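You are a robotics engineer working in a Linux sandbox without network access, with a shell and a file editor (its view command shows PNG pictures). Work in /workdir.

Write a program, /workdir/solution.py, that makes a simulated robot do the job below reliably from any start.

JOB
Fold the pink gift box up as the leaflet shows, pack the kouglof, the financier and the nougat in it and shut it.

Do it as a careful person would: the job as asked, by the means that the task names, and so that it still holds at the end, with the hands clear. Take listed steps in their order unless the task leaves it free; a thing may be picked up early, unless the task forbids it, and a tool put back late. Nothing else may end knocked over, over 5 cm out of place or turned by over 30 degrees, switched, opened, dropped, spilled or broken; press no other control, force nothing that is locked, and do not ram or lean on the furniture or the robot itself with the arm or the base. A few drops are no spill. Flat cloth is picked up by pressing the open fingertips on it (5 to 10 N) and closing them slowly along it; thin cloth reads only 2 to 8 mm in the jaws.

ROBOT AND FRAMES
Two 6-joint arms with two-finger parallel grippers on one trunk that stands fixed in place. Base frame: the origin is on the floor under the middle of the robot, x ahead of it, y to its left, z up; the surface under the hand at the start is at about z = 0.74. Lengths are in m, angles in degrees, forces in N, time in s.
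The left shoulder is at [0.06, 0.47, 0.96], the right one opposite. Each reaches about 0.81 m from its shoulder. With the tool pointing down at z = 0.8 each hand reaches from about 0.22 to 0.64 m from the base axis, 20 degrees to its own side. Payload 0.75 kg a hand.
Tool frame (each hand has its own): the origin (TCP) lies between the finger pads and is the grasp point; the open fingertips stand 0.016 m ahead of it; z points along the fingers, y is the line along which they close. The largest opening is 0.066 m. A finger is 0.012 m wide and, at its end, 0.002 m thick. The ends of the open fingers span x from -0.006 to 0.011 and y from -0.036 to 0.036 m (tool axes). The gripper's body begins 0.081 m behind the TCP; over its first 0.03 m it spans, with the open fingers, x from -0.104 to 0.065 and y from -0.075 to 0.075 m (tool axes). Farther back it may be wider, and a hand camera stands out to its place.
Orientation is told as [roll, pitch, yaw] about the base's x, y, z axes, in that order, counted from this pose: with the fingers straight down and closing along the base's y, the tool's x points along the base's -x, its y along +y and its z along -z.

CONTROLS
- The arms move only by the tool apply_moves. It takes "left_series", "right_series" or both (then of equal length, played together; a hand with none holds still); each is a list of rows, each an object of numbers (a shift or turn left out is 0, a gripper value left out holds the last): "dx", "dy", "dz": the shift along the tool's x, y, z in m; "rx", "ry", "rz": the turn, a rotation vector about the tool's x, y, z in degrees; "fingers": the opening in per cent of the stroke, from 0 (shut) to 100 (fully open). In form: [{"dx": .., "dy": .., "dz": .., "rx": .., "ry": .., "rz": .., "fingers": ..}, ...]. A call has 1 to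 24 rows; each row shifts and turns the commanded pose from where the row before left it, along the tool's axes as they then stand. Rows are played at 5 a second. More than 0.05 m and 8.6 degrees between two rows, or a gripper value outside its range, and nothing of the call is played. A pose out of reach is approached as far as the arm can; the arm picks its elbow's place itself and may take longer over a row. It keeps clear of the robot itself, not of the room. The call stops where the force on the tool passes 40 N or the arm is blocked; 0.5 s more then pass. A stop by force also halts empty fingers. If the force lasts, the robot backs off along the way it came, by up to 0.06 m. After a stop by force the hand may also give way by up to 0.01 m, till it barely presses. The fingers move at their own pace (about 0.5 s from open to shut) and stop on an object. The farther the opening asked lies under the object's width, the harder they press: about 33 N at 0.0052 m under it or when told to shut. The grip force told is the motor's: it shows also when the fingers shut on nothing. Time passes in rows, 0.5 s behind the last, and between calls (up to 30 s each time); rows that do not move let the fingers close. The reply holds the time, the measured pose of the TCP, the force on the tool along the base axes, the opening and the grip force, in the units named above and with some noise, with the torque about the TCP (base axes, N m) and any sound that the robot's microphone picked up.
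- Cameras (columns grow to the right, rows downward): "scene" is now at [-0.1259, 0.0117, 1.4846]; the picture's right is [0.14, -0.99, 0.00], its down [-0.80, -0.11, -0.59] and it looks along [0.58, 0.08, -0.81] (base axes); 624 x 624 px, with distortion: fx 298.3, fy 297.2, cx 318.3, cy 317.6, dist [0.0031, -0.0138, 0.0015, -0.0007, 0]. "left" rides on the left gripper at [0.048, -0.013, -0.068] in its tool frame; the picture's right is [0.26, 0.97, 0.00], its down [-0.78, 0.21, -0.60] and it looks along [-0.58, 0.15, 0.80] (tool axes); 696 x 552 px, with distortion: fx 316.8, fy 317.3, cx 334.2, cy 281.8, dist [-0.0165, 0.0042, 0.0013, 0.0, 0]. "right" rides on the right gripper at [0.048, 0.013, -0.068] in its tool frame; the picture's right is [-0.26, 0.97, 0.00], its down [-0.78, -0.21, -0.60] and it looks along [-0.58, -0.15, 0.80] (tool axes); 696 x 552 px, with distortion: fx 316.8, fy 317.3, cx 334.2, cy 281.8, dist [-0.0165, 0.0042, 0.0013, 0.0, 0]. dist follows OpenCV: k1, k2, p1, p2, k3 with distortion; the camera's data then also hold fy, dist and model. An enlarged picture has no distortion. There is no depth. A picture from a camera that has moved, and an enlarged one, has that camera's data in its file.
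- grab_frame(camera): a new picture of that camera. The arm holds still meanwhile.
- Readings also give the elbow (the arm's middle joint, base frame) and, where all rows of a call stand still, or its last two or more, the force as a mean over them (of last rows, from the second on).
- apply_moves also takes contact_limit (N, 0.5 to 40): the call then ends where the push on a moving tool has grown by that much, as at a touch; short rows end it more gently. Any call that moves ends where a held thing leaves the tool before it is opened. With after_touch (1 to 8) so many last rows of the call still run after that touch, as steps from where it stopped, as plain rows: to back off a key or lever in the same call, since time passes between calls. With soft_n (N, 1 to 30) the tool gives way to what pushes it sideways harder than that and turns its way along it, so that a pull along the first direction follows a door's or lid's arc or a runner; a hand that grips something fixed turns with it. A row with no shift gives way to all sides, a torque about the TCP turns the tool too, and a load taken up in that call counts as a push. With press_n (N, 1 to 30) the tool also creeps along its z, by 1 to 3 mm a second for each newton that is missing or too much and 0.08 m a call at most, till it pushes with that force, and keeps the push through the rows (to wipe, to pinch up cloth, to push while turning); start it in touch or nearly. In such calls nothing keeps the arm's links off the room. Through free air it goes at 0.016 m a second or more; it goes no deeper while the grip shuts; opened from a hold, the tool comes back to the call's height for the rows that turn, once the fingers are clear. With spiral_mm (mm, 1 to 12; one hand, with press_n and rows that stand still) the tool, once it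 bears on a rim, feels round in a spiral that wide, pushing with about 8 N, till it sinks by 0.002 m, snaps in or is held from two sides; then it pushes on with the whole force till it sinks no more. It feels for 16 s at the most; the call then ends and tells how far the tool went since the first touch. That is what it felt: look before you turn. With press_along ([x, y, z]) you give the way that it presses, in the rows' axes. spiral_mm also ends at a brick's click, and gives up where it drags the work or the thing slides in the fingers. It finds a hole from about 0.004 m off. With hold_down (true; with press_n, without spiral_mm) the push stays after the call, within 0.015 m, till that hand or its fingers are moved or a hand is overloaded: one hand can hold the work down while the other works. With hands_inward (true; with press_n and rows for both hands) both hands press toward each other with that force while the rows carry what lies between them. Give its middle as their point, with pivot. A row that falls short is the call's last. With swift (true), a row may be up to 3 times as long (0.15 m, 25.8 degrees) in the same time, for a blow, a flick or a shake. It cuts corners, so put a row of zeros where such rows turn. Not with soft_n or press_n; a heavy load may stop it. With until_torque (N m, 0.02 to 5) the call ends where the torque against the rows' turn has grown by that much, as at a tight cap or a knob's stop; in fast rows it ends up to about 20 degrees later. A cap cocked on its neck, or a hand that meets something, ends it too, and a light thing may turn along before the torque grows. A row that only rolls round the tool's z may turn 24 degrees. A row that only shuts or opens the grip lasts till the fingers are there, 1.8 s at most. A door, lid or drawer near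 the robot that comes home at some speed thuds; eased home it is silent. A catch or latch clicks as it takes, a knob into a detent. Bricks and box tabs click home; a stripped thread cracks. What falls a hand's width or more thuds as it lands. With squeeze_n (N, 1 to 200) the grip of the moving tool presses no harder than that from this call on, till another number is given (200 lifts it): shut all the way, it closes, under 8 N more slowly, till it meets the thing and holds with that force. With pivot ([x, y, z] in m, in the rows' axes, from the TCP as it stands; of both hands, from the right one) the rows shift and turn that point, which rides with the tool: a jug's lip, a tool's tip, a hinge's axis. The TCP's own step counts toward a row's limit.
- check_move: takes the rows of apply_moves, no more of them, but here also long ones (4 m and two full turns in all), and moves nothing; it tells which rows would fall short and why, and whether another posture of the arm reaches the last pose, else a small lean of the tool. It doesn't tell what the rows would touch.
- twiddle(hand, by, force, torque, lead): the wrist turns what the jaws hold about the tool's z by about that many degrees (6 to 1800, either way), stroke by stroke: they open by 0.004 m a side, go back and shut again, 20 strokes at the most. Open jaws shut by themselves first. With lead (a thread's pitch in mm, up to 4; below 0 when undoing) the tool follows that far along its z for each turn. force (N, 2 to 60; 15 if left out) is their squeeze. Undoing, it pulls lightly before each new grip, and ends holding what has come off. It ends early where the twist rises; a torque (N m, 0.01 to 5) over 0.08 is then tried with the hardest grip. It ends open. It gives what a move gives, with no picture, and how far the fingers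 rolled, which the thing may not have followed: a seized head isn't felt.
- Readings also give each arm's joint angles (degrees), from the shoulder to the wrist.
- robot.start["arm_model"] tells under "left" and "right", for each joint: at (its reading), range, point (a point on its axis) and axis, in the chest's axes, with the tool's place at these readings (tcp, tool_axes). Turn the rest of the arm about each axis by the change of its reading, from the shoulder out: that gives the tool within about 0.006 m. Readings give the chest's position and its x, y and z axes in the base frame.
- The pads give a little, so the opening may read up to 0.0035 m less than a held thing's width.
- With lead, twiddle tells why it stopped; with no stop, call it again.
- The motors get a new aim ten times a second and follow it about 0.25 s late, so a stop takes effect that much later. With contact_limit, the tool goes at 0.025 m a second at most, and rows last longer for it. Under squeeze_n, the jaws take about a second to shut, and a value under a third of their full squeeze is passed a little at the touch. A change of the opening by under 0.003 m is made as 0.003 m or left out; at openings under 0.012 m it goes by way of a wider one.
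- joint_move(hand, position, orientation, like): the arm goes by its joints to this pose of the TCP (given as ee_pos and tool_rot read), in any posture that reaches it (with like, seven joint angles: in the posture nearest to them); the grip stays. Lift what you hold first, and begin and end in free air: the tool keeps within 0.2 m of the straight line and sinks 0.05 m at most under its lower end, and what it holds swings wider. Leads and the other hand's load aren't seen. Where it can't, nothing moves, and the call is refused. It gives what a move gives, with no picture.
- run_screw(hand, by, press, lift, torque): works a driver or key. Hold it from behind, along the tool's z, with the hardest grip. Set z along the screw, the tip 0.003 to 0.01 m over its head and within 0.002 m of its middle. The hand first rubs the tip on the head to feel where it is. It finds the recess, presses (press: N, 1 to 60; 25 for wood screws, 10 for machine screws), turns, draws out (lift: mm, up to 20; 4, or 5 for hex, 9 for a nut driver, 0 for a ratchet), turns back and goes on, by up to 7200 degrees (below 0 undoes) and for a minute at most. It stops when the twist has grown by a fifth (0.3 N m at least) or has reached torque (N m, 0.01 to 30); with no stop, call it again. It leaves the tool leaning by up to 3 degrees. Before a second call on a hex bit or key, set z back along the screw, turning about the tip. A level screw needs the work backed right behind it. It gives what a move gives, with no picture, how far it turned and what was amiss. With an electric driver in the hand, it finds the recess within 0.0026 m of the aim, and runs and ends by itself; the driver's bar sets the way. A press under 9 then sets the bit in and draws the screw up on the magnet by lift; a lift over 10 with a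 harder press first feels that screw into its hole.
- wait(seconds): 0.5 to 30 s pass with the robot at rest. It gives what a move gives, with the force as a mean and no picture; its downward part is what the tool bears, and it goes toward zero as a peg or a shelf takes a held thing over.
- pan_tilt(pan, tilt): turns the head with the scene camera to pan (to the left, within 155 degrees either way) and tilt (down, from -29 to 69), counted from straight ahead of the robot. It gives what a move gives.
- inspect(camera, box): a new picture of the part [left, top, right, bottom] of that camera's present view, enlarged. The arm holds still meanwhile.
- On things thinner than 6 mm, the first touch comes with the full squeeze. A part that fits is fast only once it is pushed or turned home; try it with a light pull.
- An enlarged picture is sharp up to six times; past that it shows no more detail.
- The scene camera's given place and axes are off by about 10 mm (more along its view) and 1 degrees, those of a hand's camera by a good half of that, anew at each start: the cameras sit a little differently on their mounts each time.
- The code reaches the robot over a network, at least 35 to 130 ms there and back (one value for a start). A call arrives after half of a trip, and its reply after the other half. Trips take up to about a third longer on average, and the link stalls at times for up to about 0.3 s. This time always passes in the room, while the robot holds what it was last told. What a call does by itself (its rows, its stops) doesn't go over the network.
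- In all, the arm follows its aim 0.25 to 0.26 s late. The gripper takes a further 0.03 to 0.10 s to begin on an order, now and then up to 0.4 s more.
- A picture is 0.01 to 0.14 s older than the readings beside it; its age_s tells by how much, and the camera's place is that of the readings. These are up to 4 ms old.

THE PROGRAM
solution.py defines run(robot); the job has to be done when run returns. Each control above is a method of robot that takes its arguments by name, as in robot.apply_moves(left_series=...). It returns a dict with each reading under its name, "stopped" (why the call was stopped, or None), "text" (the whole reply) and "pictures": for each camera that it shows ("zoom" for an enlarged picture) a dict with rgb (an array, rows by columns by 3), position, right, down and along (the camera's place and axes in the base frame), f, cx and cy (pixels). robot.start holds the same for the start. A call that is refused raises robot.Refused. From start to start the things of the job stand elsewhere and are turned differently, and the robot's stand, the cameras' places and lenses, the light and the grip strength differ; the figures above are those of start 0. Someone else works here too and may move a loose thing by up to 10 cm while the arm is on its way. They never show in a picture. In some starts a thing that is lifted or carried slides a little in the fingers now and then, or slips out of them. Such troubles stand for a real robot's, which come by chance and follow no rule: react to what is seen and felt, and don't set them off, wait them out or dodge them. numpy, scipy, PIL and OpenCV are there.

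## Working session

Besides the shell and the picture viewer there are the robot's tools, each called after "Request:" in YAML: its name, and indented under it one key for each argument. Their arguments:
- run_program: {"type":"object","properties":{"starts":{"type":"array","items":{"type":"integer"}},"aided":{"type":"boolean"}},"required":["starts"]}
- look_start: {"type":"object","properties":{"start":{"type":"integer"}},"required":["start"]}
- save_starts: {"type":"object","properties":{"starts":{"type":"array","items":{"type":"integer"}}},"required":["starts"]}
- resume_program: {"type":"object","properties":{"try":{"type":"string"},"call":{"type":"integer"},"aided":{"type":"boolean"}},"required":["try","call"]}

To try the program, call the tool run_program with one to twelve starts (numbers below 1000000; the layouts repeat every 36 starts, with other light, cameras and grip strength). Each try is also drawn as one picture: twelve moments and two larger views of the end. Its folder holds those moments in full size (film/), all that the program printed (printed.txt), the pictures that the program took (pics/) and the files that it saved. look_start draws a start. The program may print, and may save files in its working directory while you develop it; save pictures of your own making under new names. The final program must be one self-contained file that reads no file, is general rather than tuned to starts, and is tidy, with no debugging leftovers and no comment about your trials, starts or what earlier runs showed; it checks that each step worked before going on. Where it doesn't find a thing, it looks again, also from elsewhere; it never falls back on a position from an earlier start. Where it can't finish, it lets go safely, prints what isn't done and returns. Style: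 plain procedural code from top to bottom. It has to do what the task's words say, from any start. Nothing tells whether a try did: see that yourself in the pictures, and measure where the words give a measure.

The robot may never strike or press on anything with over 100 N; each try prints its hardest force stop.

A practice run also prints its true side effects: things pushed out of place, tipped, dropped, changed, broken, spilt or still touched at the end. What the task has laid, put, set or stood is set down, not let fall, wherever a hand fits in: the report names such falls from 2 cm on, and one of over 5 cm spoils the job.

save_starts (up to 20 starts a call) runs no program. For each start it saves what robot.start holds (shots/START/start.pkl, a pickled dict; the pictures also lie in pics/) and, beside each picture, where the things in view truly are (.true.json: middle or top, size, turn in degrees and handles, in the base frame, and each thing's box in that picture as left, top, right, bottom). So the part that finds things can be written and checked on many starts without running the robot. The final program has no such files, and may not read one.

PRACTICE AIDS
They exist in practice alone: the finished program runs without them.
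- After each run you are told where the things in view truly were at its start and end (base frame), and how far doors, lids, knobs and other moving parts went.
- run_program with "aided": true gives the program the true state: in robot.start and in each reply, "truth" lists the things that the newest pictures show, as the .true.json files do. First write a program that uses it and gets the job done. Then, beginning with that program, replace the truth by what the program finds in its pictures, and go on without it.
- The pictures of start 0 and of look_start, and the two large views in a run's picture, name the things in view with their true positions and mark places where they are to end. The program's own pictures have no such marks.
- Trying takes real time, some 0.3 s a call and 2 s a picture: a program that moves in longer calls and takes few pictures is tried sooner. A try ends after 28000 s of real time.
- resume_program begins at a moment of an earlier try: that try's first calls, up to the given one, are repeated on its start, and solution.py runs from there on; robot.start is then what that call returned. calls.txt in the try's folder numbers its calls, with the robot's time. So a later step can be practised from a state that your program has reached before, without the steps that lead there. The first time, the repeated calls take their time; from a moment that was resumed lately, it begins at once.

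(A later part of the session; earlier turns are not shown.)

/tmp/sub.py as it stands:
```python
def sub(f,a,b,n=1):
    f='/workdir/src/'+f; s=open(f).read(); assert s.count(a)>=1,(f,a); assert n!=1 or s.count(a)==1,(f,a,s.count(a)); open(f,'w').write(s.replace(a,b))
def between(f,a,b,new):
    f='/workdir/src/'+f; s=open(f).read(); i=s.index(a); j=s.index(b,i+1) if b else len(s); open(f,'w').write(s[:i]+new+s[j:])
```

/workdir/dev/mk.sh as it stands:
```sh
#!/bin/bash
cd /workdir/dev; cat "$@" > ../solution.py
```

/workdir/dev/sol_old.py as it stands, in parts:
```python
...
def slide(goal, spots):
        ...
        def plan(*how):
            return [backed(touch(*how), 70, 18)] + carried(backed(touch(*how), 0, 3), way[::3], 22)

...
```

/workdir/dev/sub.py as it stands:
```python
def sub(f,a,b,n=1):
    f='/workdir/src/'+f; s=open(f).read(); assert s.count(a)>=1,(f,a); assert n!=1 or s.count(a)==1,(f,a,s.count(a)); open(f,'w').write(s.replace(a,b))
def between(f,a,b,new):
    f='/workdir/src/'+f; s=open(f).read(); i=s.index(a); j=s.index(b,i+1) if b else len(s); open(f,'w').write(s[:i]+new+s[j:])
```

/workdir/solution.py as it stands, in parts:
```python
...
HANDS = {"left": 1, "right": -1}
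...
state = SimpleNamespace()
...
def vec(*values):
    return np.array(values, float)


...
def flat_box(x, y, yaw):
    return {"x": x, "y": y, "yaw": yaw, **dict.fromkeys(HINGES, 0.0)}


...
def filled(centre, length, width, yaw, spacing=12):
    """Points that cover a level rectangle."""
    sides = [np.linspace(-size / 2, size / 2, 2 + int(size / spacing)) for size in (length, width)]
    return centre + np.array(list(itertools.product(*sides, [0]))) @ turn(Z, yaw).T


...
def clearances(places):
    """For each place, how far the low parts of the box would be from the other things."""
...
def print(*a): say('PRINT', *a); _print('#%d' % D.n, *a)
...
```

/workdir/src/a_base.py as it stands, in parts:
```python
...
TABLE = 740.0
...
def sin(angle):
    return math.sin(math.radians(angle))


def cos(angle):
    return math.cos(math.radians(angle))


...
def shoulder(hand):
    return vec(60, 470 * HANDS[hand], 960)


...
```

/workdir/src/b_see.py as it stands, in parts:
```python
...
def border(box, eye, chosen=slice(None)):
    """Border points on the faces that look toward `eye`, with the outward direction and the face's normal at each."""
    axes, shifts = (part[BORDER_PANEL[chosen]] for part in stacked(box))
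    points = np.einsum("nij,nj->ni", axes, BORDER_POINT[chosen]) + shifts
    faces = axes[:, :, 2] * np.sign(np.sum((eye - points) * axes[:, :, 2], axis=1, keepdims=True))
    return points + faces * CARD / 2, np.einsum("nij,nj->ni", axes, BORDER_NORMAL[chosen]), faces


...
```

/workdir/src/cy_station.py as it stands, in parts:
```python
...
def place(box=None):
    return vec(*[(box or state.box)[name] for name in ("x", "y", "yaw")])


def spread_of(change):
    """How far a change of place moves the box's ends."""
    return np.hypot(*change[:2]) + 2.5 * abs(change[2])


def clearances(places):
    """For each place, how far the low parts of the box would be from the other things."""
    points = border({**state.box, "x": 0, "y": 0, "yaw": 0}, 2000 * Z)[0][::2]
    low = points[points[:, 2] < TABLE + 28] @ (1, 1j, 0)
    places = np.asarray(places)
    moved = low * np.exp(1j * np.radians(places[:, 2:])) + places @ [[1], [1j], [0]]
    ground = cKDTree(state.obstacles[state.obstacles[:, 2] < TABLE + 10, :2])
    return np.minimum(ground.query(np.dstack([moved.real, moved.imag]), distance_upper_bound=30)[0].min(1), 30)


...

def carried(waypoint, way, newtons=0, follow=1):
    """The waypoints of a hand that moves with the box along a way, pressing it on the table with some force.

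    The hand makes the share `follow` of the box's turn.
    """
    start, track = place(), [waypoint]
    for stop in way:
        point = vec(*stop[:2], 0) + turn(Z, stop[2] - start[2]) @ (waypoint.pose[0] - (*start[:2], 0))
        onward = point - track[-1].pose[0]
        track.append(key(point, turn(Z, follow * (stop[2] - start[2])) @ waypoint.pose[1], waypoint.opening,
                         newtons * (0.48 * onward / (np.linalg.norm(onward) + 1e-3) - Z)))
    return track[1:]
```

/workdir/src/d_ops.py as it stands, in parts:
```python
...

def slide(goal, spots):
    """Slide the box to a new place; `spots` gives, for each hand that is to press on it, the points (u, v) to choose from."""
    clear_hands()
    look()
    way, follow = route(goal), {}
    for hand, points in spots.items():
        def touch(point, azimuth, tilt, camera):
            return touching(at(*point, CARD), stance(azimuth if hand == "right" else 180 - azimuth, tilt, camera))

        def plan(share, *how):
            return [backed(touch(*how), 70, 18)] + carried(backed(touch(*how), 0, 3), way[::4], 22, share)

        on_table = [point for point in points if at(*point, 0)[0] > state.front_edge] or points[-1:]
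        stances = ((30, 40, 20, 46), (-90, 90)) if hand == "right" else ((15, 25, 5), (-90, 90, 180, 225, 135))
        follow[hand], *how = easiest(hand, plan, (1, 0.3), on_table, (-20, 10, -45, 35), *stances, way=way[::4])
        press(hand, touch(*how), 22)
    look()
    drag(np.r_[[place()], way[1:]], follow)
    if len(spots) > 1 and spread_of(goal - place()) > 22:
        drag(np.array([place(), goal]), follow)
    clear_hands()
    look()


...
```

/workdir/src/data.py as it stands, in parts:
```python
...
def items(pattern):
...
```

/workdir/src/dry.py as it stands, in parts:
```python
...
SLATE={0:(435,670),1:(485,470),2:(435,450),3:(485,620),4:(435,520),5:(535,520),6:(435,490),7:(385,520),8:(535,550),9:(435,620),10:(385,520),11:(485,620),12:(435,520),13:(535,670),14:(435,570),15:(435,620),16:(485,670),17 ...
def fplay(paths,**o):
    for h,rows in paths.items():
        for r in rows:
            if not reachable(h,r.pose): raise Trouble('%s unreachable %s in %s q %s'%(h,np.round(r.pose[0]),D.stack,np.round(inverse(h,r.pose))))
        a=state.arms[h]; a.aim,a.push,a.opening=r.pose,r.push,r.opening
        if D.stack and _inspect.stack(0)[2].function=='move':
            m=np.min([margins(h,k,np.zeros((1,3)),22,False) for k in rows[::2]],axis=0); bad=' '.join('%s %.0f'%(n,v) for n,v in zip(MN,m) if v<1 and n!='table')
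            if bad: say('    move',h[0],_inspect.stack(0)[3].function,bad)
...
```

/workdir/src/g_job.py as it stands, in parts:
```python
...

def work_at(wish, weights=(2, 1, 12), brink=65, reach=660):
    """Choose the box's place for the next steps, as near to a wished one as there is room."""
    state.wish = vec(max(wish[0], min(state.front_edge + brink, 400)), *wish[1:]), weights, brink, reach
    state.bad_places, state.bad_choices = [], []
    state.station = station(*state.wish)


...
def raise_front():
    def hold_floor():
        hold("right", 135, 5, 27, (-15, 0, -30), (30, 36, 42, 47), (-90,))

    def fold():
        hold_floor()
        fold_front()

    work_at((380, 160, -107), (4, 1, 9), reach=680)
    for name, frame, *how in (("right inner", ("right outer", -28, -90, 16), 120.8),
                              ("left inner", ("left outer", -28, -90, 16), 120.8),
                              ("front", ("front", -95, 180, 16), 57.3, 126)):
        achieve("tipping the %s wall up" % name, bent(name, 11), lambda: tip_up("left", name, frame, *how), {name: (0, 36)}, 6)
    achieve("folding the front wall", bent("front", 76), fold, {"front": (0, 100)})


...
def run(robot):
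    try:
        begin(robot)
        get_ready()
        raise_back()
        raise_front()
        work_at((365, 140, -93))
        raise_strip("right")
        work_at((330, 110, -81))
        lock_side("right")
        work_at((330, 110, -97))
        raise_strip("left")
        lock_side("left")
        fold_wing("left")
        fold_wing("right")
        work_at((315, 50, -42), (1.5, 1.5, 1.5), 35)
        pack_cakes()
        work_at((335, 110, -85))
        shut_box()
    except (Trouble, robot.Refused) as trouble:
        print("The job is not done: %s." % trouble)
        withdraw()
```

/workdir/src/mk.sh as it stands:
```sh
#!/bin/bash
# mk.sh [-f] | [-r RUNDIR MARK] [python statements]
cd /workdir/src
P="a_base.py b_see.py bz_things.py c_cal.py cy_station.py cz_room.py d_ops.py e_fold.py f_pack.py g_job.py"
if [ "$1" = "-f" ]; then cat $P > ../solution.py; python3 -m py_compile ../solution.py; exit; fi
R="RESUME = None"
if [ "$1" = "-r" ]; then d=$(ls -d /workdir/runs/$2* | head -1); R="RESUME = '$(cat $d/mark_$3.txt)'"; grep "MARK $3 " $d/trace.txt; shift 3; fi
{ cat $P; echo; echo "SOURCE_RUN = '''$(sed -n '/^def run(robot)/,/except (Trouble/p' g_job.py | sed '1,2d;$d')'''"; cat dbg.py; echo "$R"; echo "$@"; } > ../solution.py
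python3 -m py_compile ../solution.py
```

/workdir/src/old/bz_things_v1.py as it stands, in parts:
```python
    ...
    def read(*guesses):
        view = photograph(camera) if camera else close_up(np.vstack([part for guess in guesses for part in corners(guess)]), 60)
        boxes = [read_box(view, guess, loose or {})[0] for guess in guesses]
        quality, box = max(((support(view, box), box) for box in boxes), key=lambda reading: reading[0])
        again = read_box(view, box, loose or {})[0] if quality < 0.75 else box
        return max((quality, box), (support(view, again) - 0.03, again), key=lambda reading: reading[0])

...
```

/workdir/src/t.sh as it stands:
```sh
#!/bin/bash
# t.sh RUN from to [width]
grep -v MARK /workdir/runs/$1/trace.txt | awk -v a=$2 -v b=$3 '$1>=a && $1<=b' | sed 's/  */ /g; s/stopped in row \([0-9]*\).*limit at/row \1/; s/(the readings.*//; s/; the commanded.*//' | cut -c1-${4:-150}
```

```bash
cd /workdir/src; cat smap.py; ./t.sh 098_start19 441 520 130 | head -40
```

```text
# strain map of an op over box poses. usage: smap.py "op call;..." xs ys yaws ["folds dict"]
import sys,os
os.chdir('/tmp'); exec(open('/workdir/solution.py').read()); print=_print
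class Done(Exception): pass
def easiest(hand,plan,*choices,ignore=(),folds=None):
    cloud=box_points(folds,ignore); o=list(itertools.product(*choices))
    s=[strain(hand,plan(*x),cloud)+8*i/len(o) for i,x in enumerate(o)]; i=int(np.argmin(s))
    m=np.min([margins(hand,k,cloud,22) for k in plan(*o[i])],axis=0); j=int(np.argmin(m))
    raise Done('%s%s%.0f%s'%('!'*bool(s[i]>1000),MN[j],m[j],str(o[i]).replace(' ','') if os.environ.get('V') else ''))
D.dry=True; state.carrying=False
state.arms={h:SimpleNamespace(offset=np.zeros(6),aim=park_key(h).pose) for h in HANDS}; state.obstacles=np.array([[2000,0,0.]])
TRAY=dict(front=89,back=89,lid=-25,flap=14,**{s+p:a for s in HANDS for p,a in((' outer',90),(' top',88),(' inner',92),(' front ear',89),(' back ear',89))})
xs,ys,ws=[eval(a) for a in sys.argv[2:5]]; F=eval(sys.argv[5]) if len(sys.argv)>5 else TRAY
for op in sys.argv[1].split(';'):
  print(op,ws)
  for x in xs:
    for y in ys:
        r=[]
        for w in ws:
            state.box={**flat_box(x,y,w),**F}
            try: exec(op)
            except Done as e: r.append(str(e))
        print('  ',x,y,*['%-7s'%s for s in r])
 441 look (385 255 -107) front 90 lfe -19 rfe -19 | q 0.95 
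 441 == 4 work_at((365, 140, -93))
 441 == 5 raise_strip("right")
 441 carry [365. 260. -93.]
 448 look (385 255 -107) | q 0.98 
 454 grip l[-40 -50 31 e 1 1 -1 F -0 -2 0 g2]
 469 pressed l[-31 -37 4 e -1 -1 1 F -3 0 25 g0]
 470 fold_ear right front
 479 peak (363 262 -92) front 78 rfe 162 l[-31 -34 4 e -1 -1 1 F -2 -1 26 g0] r[74 -39 28 e -7 -12 5 F 4 -1 2 g0]
 482 look (363 262 -92) rfe 97 | q 0.95 
 482 fold_ear right back
 482 plan r (-5,0,46,45) | q2 -3
 485 PRINT While folding the right back ear: the right arm does not reach [452. 134. 752.].
 485 withdraw
 494 look (363 262 -92) | q 0.98 
 503 pressed l[-31 -38 5 e -1 -2 1 F -2 -0 24 g0]
 504 fold_ear right back
 504 plan r (-5,0,46,45) | q2 -3
 506 PRINT While folding the right back ear: the right arm does not reach [452. 134. 752.].
 506 withdraw
 515 look (362 263 -92) | q 0.98 
```

```bash
cd /workdir/src; sed -i 's/^def easiest(hand,plan,\*choices,ignore=(),folds=None):/def easiest(hand,plan,*choices,ignore=(),folds=None,way=()):/' smap.py; F="dict(front=89,back=86,lid=-24,flap=14,**{s+p:a for s in HANDS for p,a in((' inner',20),(' front ear',-14),(' back ear',-21))})"; export OMP_NUM_THREADS=1; (python3 smap.py "fold_ear('right','front')" "(320,350,380,410)" "(200,260)" "(-75,-93,-108,-123,-135)" "$F" > /tmp/a.txt & python3 smap.py "fold_ear('right','back');raise_side('right')" "(320,350,380,410)" "(200,260)" "(-75,-93,-108,-123,-135)" "$F" > /tmp/b.txt; wait); cat /tmp/a.txt /tmp/b.txt
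python3 - <<'EOF'
import os; os.chdir('/tmp'); exec(open('/workdir/solution.py').read()); print=_print
c=vec(398,-114,745); state.obstacles=filled(c,118,270,53)
state.box={**flat_box(0,0,0),**dict(front=89,back=86,lid=-24,flap=14,**{s+p:a for s in HANDS for p,a in((' inner',20),(' front ear',-14),(' back ear',-21))})}
for x in (320,350,380,410):
    print(x,[min(y for y in range(100,330,5) if clearances([(x,y,w)])[0]>=16 and clearances([(x,y+20,w)])[0]>=16 and clearances([(x,y+50,w)])[0]>=16) for w in (-75,-93,-108,-123,-135)])
EOF
```

```text
fold_ear('right','front') (-75, -93, -108, -123, -135)
   320 200 box14   box9    !plat-20 !plat-37 !plat-38
   320 260 box5    q23     !plat-29 !plat-49 !plat-56
   350 200 q213    box12   plat-2  plat-15 !plat-25
   350 260 q22     q210    !plat-19 !plat-45 !plat-55
   380 200 box9    box14   q28     plat-9  !plat-29
   380 260 box-5   q22     plat-5  !plat-33 !plat-47
   410 200 box5    box14   box13   plat-6  !plat-15
   410 260 !q2-5   q23     q23     !plat-13 !plat-30
fold_ear('right','back') (-75, -93, -108, -123, -135)
   320 200 q23     q510    box7    box-8   !box-14
   320 260 !q3-208 box7    box7    box-3   !plat-15
   350 200 !q2-15  q210    box7    box3    plat-4 
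   350 260 !q3-208 q28     box4    box1    box-3  
   380 200 !q3-208 box8    q58     q27     box7   
   380 260 !q3-208 !q2-4   box9    q56     box-2  
   410 200 !q3-208 box7    q511    box7    box7   
   410 260 !q3-208 !q2-23  q21     q24     !q22   
raise_side('right') (-75, -93, -108, -123, -135)
   320 200 q615    q516    plat13  !plat-30 !plat-44
   320 260 q221    q523    plat13  !plat-30 !plat-44
   350 200 q614    q518    q518    !plat-19 !plat-33
   350 260 q223    plat22  plat19  !plat-19 !plat-33
   380 200 other28 q520    q518    plat7   !plat-28
   380 260 q519    q222    q224    plat7   !plat-28
   410 200 q515    q524    plat19  q522    plat-7 
   410 260 q214    q218    q217    box14   plat-7 
320 [255, 260, 225, 165, 115]
350 [235, 255, 260, 195, 155]
380 [210, 255, 255, 215, 185]
410 [190, 235, 245, 245, 190]
```

```bash
cd /workdir/src; cat > /tmp/e.py <<'EOF'
exec(open('/tmp/sub.py').read())
sub('g_job.py','brink=65, reach=660)','brink=65, reach=695)')
sub('g_job.py','(4, 1, 9), reach=680)','(4, 1, 9))')
sub('g_job.py','(1.5, 1.5, 1.5), 35)','(1.5, 1.5, 1.5), 35, np.inf)')
sub('d_ops.py','way[::4]','way[::3]',2)
sub('dry.py','''    T={}
''','''    T={}
    if s>=100:
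        x,y,w=SYN[s-100]; a=vec(cos(w+90),sin(w+90))*.08; SLATE[s]=(435,670) if s%2 else (485,620)
        return {'pink gift box':dict(centre=(.33+.03*(s%3),.28),yaw=-100+12*(s%4)),'financier':dict(centre=(x/1e3,y/1e3),yaw=w),'kouglof':dict(centre=vec(x,y)/1e3+a,yaw=w),'nougat':dict(centre=vec(x,y)/1e3-a,yaw=w)}
''')
sub('dry.py','def fplay','SYN=[(400,-140,0),(350,-70,90),(430,-110,45),(430,-110,135),(340,-150,20),(340,-130,140),(480,-70,70),(560,-120,100),(330,-300,30),(560,-260,150)]\ndef fplay')
EOF
python3 /tmp/e.py; ./mk.sh "D.trace=set()"; export OMP_NUM_THREADS=1; (python3 dry.py "(15,18,100,102,104,106,108)" > /tmp/d0.txt &  python3 dry.py "(16,19,101,103,105,107,109)" > /tmp/d1.txt; wait); sort -n /tmp/d0.txt /tmp/d1.txt | sed 's/; [a-z_]*\.[a-z.]*:move[^;]*//g' | cut -c1-420
```

```text
15 ; s[310,210,-62] ; s[,380,210,-107] ; slide:r box 2 ; c[365,210,-93] ; c[330,120,-81] ; crease_top.r:r things 1 ; c[330,110,-97] ; c[315,80,-27] ; pack.financier:r box 2 ; pack.nougat:r box -1 ; c[335,110,-85] ; (21s)
16 ; s[310,250,-92] ; s[310,215,-62] ; s[,380,240,-107] ; c[385,230,-93] ; c[334,160,-81] ; crease_top.r:r things 4 ; c[334,130,-97] ; c[315,80,-27] ; pack.financier:r box 2 ; pack.kouglof:r box 2 ; pack.nougat:r box -1 ; c[335,130,-85] ; (22s)
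18 ; s[310,225,-62] ; s[,380,240,-107] ; c[365,240,-93] ; c[330,160,-81] ; crease_top.r:r things 0 ; c[330,120,-97] ; c[315,100,-27] ; pack.financier:r box 2 ; pack.kouglof:r box 2 ; c[335,130,-85] ; (20s)
19 ; s[310,225,-62] ; s[,380,260,-107] ; c[345,260,-93] ; c[320,140,-81] ; crease_top.r:r things 1 ; c[330,140,-97] ; carry:r q6 2 ; c[325,90,-27] ; pack.financier:r box 2 ; pack.kouglof:r box 2 ; pack.nougat:r box -1 ; c[335,140,-85] ; (22s)
100 ; s[,310,190,-100] ; s[310,235,-62] ; s[,380,250,-107] ; c[365,240,-93] ; c[330,140,-81] ; c[330,130,-97] ; c[315,110,-27] ; pack.financier:r box 2 ; c[335,120,-85] ; (21s)
101 ; s[310,240,-88] ; s[310,235,-62] ; s[,380,240,-107] ; c[365,240,-93] ; c[343,150,-81] ; crease_top.r:r things 1 ; c[343,120,-97] ; c[315,100,-27] ; pack.financier:r box 2 ; c[343,120,-85] ; (19s)
102 ; s[300,260,-76] ; s[300,265,-62] ; s[,380,240,-112] ; slide:r plat -16 ; c[335,250,-98] ; fold_ear.r.front:r plat 2 ; c[340,150,-81] ; crease_top.r:r things 1 ; c[320,150,-97] ; carry:r q6 0 ; c[265,100,-42] ; pack.financier:r plat -13 ; pack.kouglof:r plat 2 box -5 ; c[335,150,-85] ; (22s)
103 ; s[290,190,-64] ; s[,380,160,-107] ; c[355,180,-93] ; c[330,110,-81] ; c[330,110,-97] ; c[315,50,-42] ; pack.nougat:r box -5 ; c[335,110,-85] ; (22s)
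104 ; s[,310,240,-100] ; s[310,205,-62] ; s[,380,250,-107] ; c[365,240,-93] ; c[330,150,-81] ; c[330,130,-97] ; c[335,80,-27] ; pack.financier:r box 2 ; pack.kouglof:r box 2 ; pack.nougat:r box -1 ; c[335,130,-85] ; (22s)
105 ; s[290,220,-88] ; s[300,245,-62] ; s[,380,210,-112] ; slide:r plat -13 ; c[345,240,-98] ; fold_ear.r.front:r plat 3 ; c[340,140,-81] ; crease_top.r:r things 2 ; c[320,120,-97] ; c[275,80,-42] ; pack.financier:r plat -6 box -1 ; pack.kouglof:r box -5 ; c[335,140,-85] ; (23s)
106 ; s[300,270,-76] ; s[310,275,-62] ; slide:r q2 2 ; s[,380,220,-112] ; slide:r q2 0 plat -33 things 4 ; slide:PRINT While tipping the right inner wall up: right unreachable [380. 143. 744.] in ['slide'] q [53. 68. 46. 50. 42. -0.]. ; s[,380,220,-112] ; s[,380,220,-112] ; s[,380,220,-112] ; s[,380,220,-112] ; s[,380,220,-112] ; withdraw:PRINT NOT DONE stage 3 tipping the right inner wall up did not work ; (11s)
107 ; s[310,180,-64] ; s[,380,160,-107] ; c[365,140,-93] ; fold_ear.r.back:r box 4 ; c[330,110,-81] ; c[330,110,-97] ; c[315,50,-42] ; pack.nougat:r box 1 ; c[335,110,-85] ; (19s)
108 ; s[310,205,-62] ; s[,380,160,-107] ; c[365,140,-93] ; c[330,110,-81] ; c[330,110,-97] ; c[315,50,-42] ; c[335,110,-85] ; (19s)
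109 ; s[310,180,-88] ; s[310,205,-62] ; s[,380,160,-107] ; c[365,140,-93] ; c[330,110,-81] ; c[330,110,-97] ; c[315,50,-42] ; c[335,110,-85] ; (19s)
```

```bash
cd /workdir/src; cat > /tmp/e.py <<'EOF'
exec(open('/tmp/sub.py').read())
between('cy_station.py','def clearances','def carried','''def spots(places, points):
    """Where points of the box frame lie for each place of the box; all points are complex numbers."""
    places = np.asarray(places)
    return points * np.exp(1j * np.radians(places[:, 2:])) + places @ [[1], [1j], [0]]


def overreach(places, point, reach):
    """For each place, by how much a point of the box lies beyond `reach` from the right shoulder."""
    return np.maximum(abs(spots(places, point)[:, 0] - shoulder("right") @ (1, 1j, 0)) - reach, 0)


def clearances(places):
    """For each place, how far the low parts of the box would be from the other things."""
    points = border({**state.box, "x": 0, "y": 0, "yaw": 0}, 2000 * Z)[0][::2]
    moved = spots(places, points[points[:, 2] < TABLE + 28] @ (1, 1j, 0))
    ground = cKDTree(state.obstacles[state.obstacles[:, 2] < TABLE + 10, :2])
    return np.minimum(ground.query(np.dstack([moved.real, moved.imag]), distance_upper_bound=30)[0].min(1), 30)


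def station(wish, weights, brink=65, reach=np.inf):
    """The place (x, y, yaw) nearest to the wished one at which the box lies clear of the other things.

    Its middle keeps `brink` behind where the blank first lay, since the table may end there, and its
    right back corner keeps within `reach` of the right shoulder.  Places where a step has failed are avoided.
    """
    changes = np.array(list(itertools.product(range(-50, 61, 10), range(-80, 221, 10), range(-15, 16, 5))))
    places = wish + changes
    costs = (np.linalg.norm(changes * weights, axis=1) + 30 * np.maximum(16 - clearances(places), 0)
             + 5 * np.maximum(min(wish[0], state.front_edge + brink) - places[:, 0], 0)
             + 6 * overreach(places, 135 + 90j, reach))
    for failed in state.bad_places:
        costs += 150 * (spread_of((places - failed).T) < 45)
    return places[np.argmin(costs)]


def route(goal):
    """Places along a short way from the box's present place to `goal` that passes the other things.

    The box's right end stays where the right hand can follow it.
    """
    start, routes = place(), []
    least = min(14, clearances([start])[0])
    for dx, dy, share in itertools.product((0, -25, 25, -50, 50), (0, -25, 25, -50, 50, 90), (0.5, 0.1, 0.9)):
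        via = start + (goal - start) * (0.5, 0.5, share) + (dx, dy, 0)
        way = np.r_[np.linspace(start, via, 7), np.linspace(via, goal, 7)[1:]]
        cost = (np.hypot(dx, dy) + 20 * abs(share - 0.5) + 15 * np.sum(np.maximum(least - clearances(way), 0))
                + 2 * np.sum(overreach(way, 150, 670)) + np.sum(np.maximum(315 - spots(way, 150).real, 0)))
        routes.append((cost, len(routes), way))
    return min(routes)[2]


''')
sub('d_ops.py','def slide(goal, spots):\n    """Slide the box to a new place; `spots` gives','def slide(goal, grips):\n    """Slide the box to a new place; `grips` gives')
sub('d_ops.py','in spots.items()','in grips.items()')
sub('d_ops.py','len(spots) > 1','len(grips) > 1')
sub('cy_station.py','spots(','laid_out(',4)
EOF
python3 /tmp/e.py; ./mk.sh "D.trace=set()"; export OMP_NUM_THREADS=1; (V=1 python3 dry.py "(102,106)" > /tmp/d0.txt &  V=1 python3 dry.py "(105,19)" > /tmp/d1.txt; wait); sort -n /tmp/d0.txt /tmp/d1.txt | sed 's/; [a-z_]*\.[a-z.]*:move[^;]*//g' | cut -c1-260
```

```text
19 ; s[310,225,-62] ; s[,380,260,-107] ; c[345,260,-93] ; c[320,140,-81] ; crease_top.r:r (90,8,-90) | things 1 ; c[330,140,-97] ; carry:r (-45,20,180) | q6 2 ; c[325,90,-27] ; pack.financier:r give | box 2 ; pack.kouglof:r give | box 2 ; pack.nougat:r give | 
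102 ; s[300,260,-76] ; s[300,265,-62] ; s[,380,240,-112] ; c[335,250,-98] ; fold_ear.r.front:r (-5,0,30,90) | plat 2 ; c[340,150,-81] ; crease_top.r:r (90,8,-90) | things 1 ; c[320,150,-97] ; carry:r (-45,20,180) | q6 0 ; c[265,100,-42] ; pack.financier:r give
105 ; s[290,220,-88] ; s[300,245,-62] ; s[,380,210,-112] ; c[345,240,-98] ; fold_ear.r.front:r (-5,0,30,90) | plat 3 ; c[340,140,-81] ; crease_top.r:r (90,8,-90) | things 2 ; c[320,120,-97] ; c[275,80,-42] ; pack.financier:r give | plat -6 box -1 ; pack.kouglo
106 ; s[300,270,-76] ; s[310,275,-62] ; slide:r (-30,46,-90) | q2 2 ; s[,380,220,-112] ; slide:r (0.3,(150,0),-20,46,-90) | q2 0 plat -10 things 4 ; slide:PRINT While tipping the right inner wall up: right unreachable [380. 143. 744.] in ['slide'] q [53. 68. 4
```

```bash
cd /workdir/src; sed -i 's/(1.5, 1.5, 1.5), 35, np.inf)/(3, 1.5, 1.5), 35, np.inf)/' g_job.py; ./mk.sh "D.trace=set()"; export OMP_NUM_THREADS=1; (python3 dry.py "(102,13,9)" > /tmp/d0.txt &  python3 dry.py "(105,0,3)" > /tmp/d1.txt; wait); sort -n /tmp/d0.txt /tmp/d1.txt | sed 's/; [a-z_]*\.[a-z.]*:move[^;]*//g' | grep -o '^[0-9]* \|c\[[^;]*; pack.*' | paste - - | cut -c1-200; du -sh /workdir/runs; df -h /workdir | tail -1
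```

```text
0 	c[305,70,-52] ; pack.financier:r box 3 ; c[335,110,-85] ; (23s)
3 	c[315,80,-32] ; pack.financier:r box 2 ; c[335,110,-85] ; (21s)
9 	c[315,60,-32] ; pack.financier:r box 2 ; c[335,110,-85] ; (21s)
13 	c[315,100,-42] ; pack.financier:r plat 0 ; c[343,130,-85] ; (21s)
102 	c[305,130,-52] ; pack.financier:r q5 -1 ; pack.financier:r plat -9 box -12 ; pack.financier:PRINT While packing the cakes: right unreachable [ 433. -107. 751.] in ['pack'] q [ 44. 35. 108. 10. 3.
105 	c[305,110,-47] ; pack.financier:r plat -2 box 2 ; c[335,140,-85] ; (23s)
4.5G	/workdir/runs
/dev/vda        252G  6.1G   76G   8% /
```

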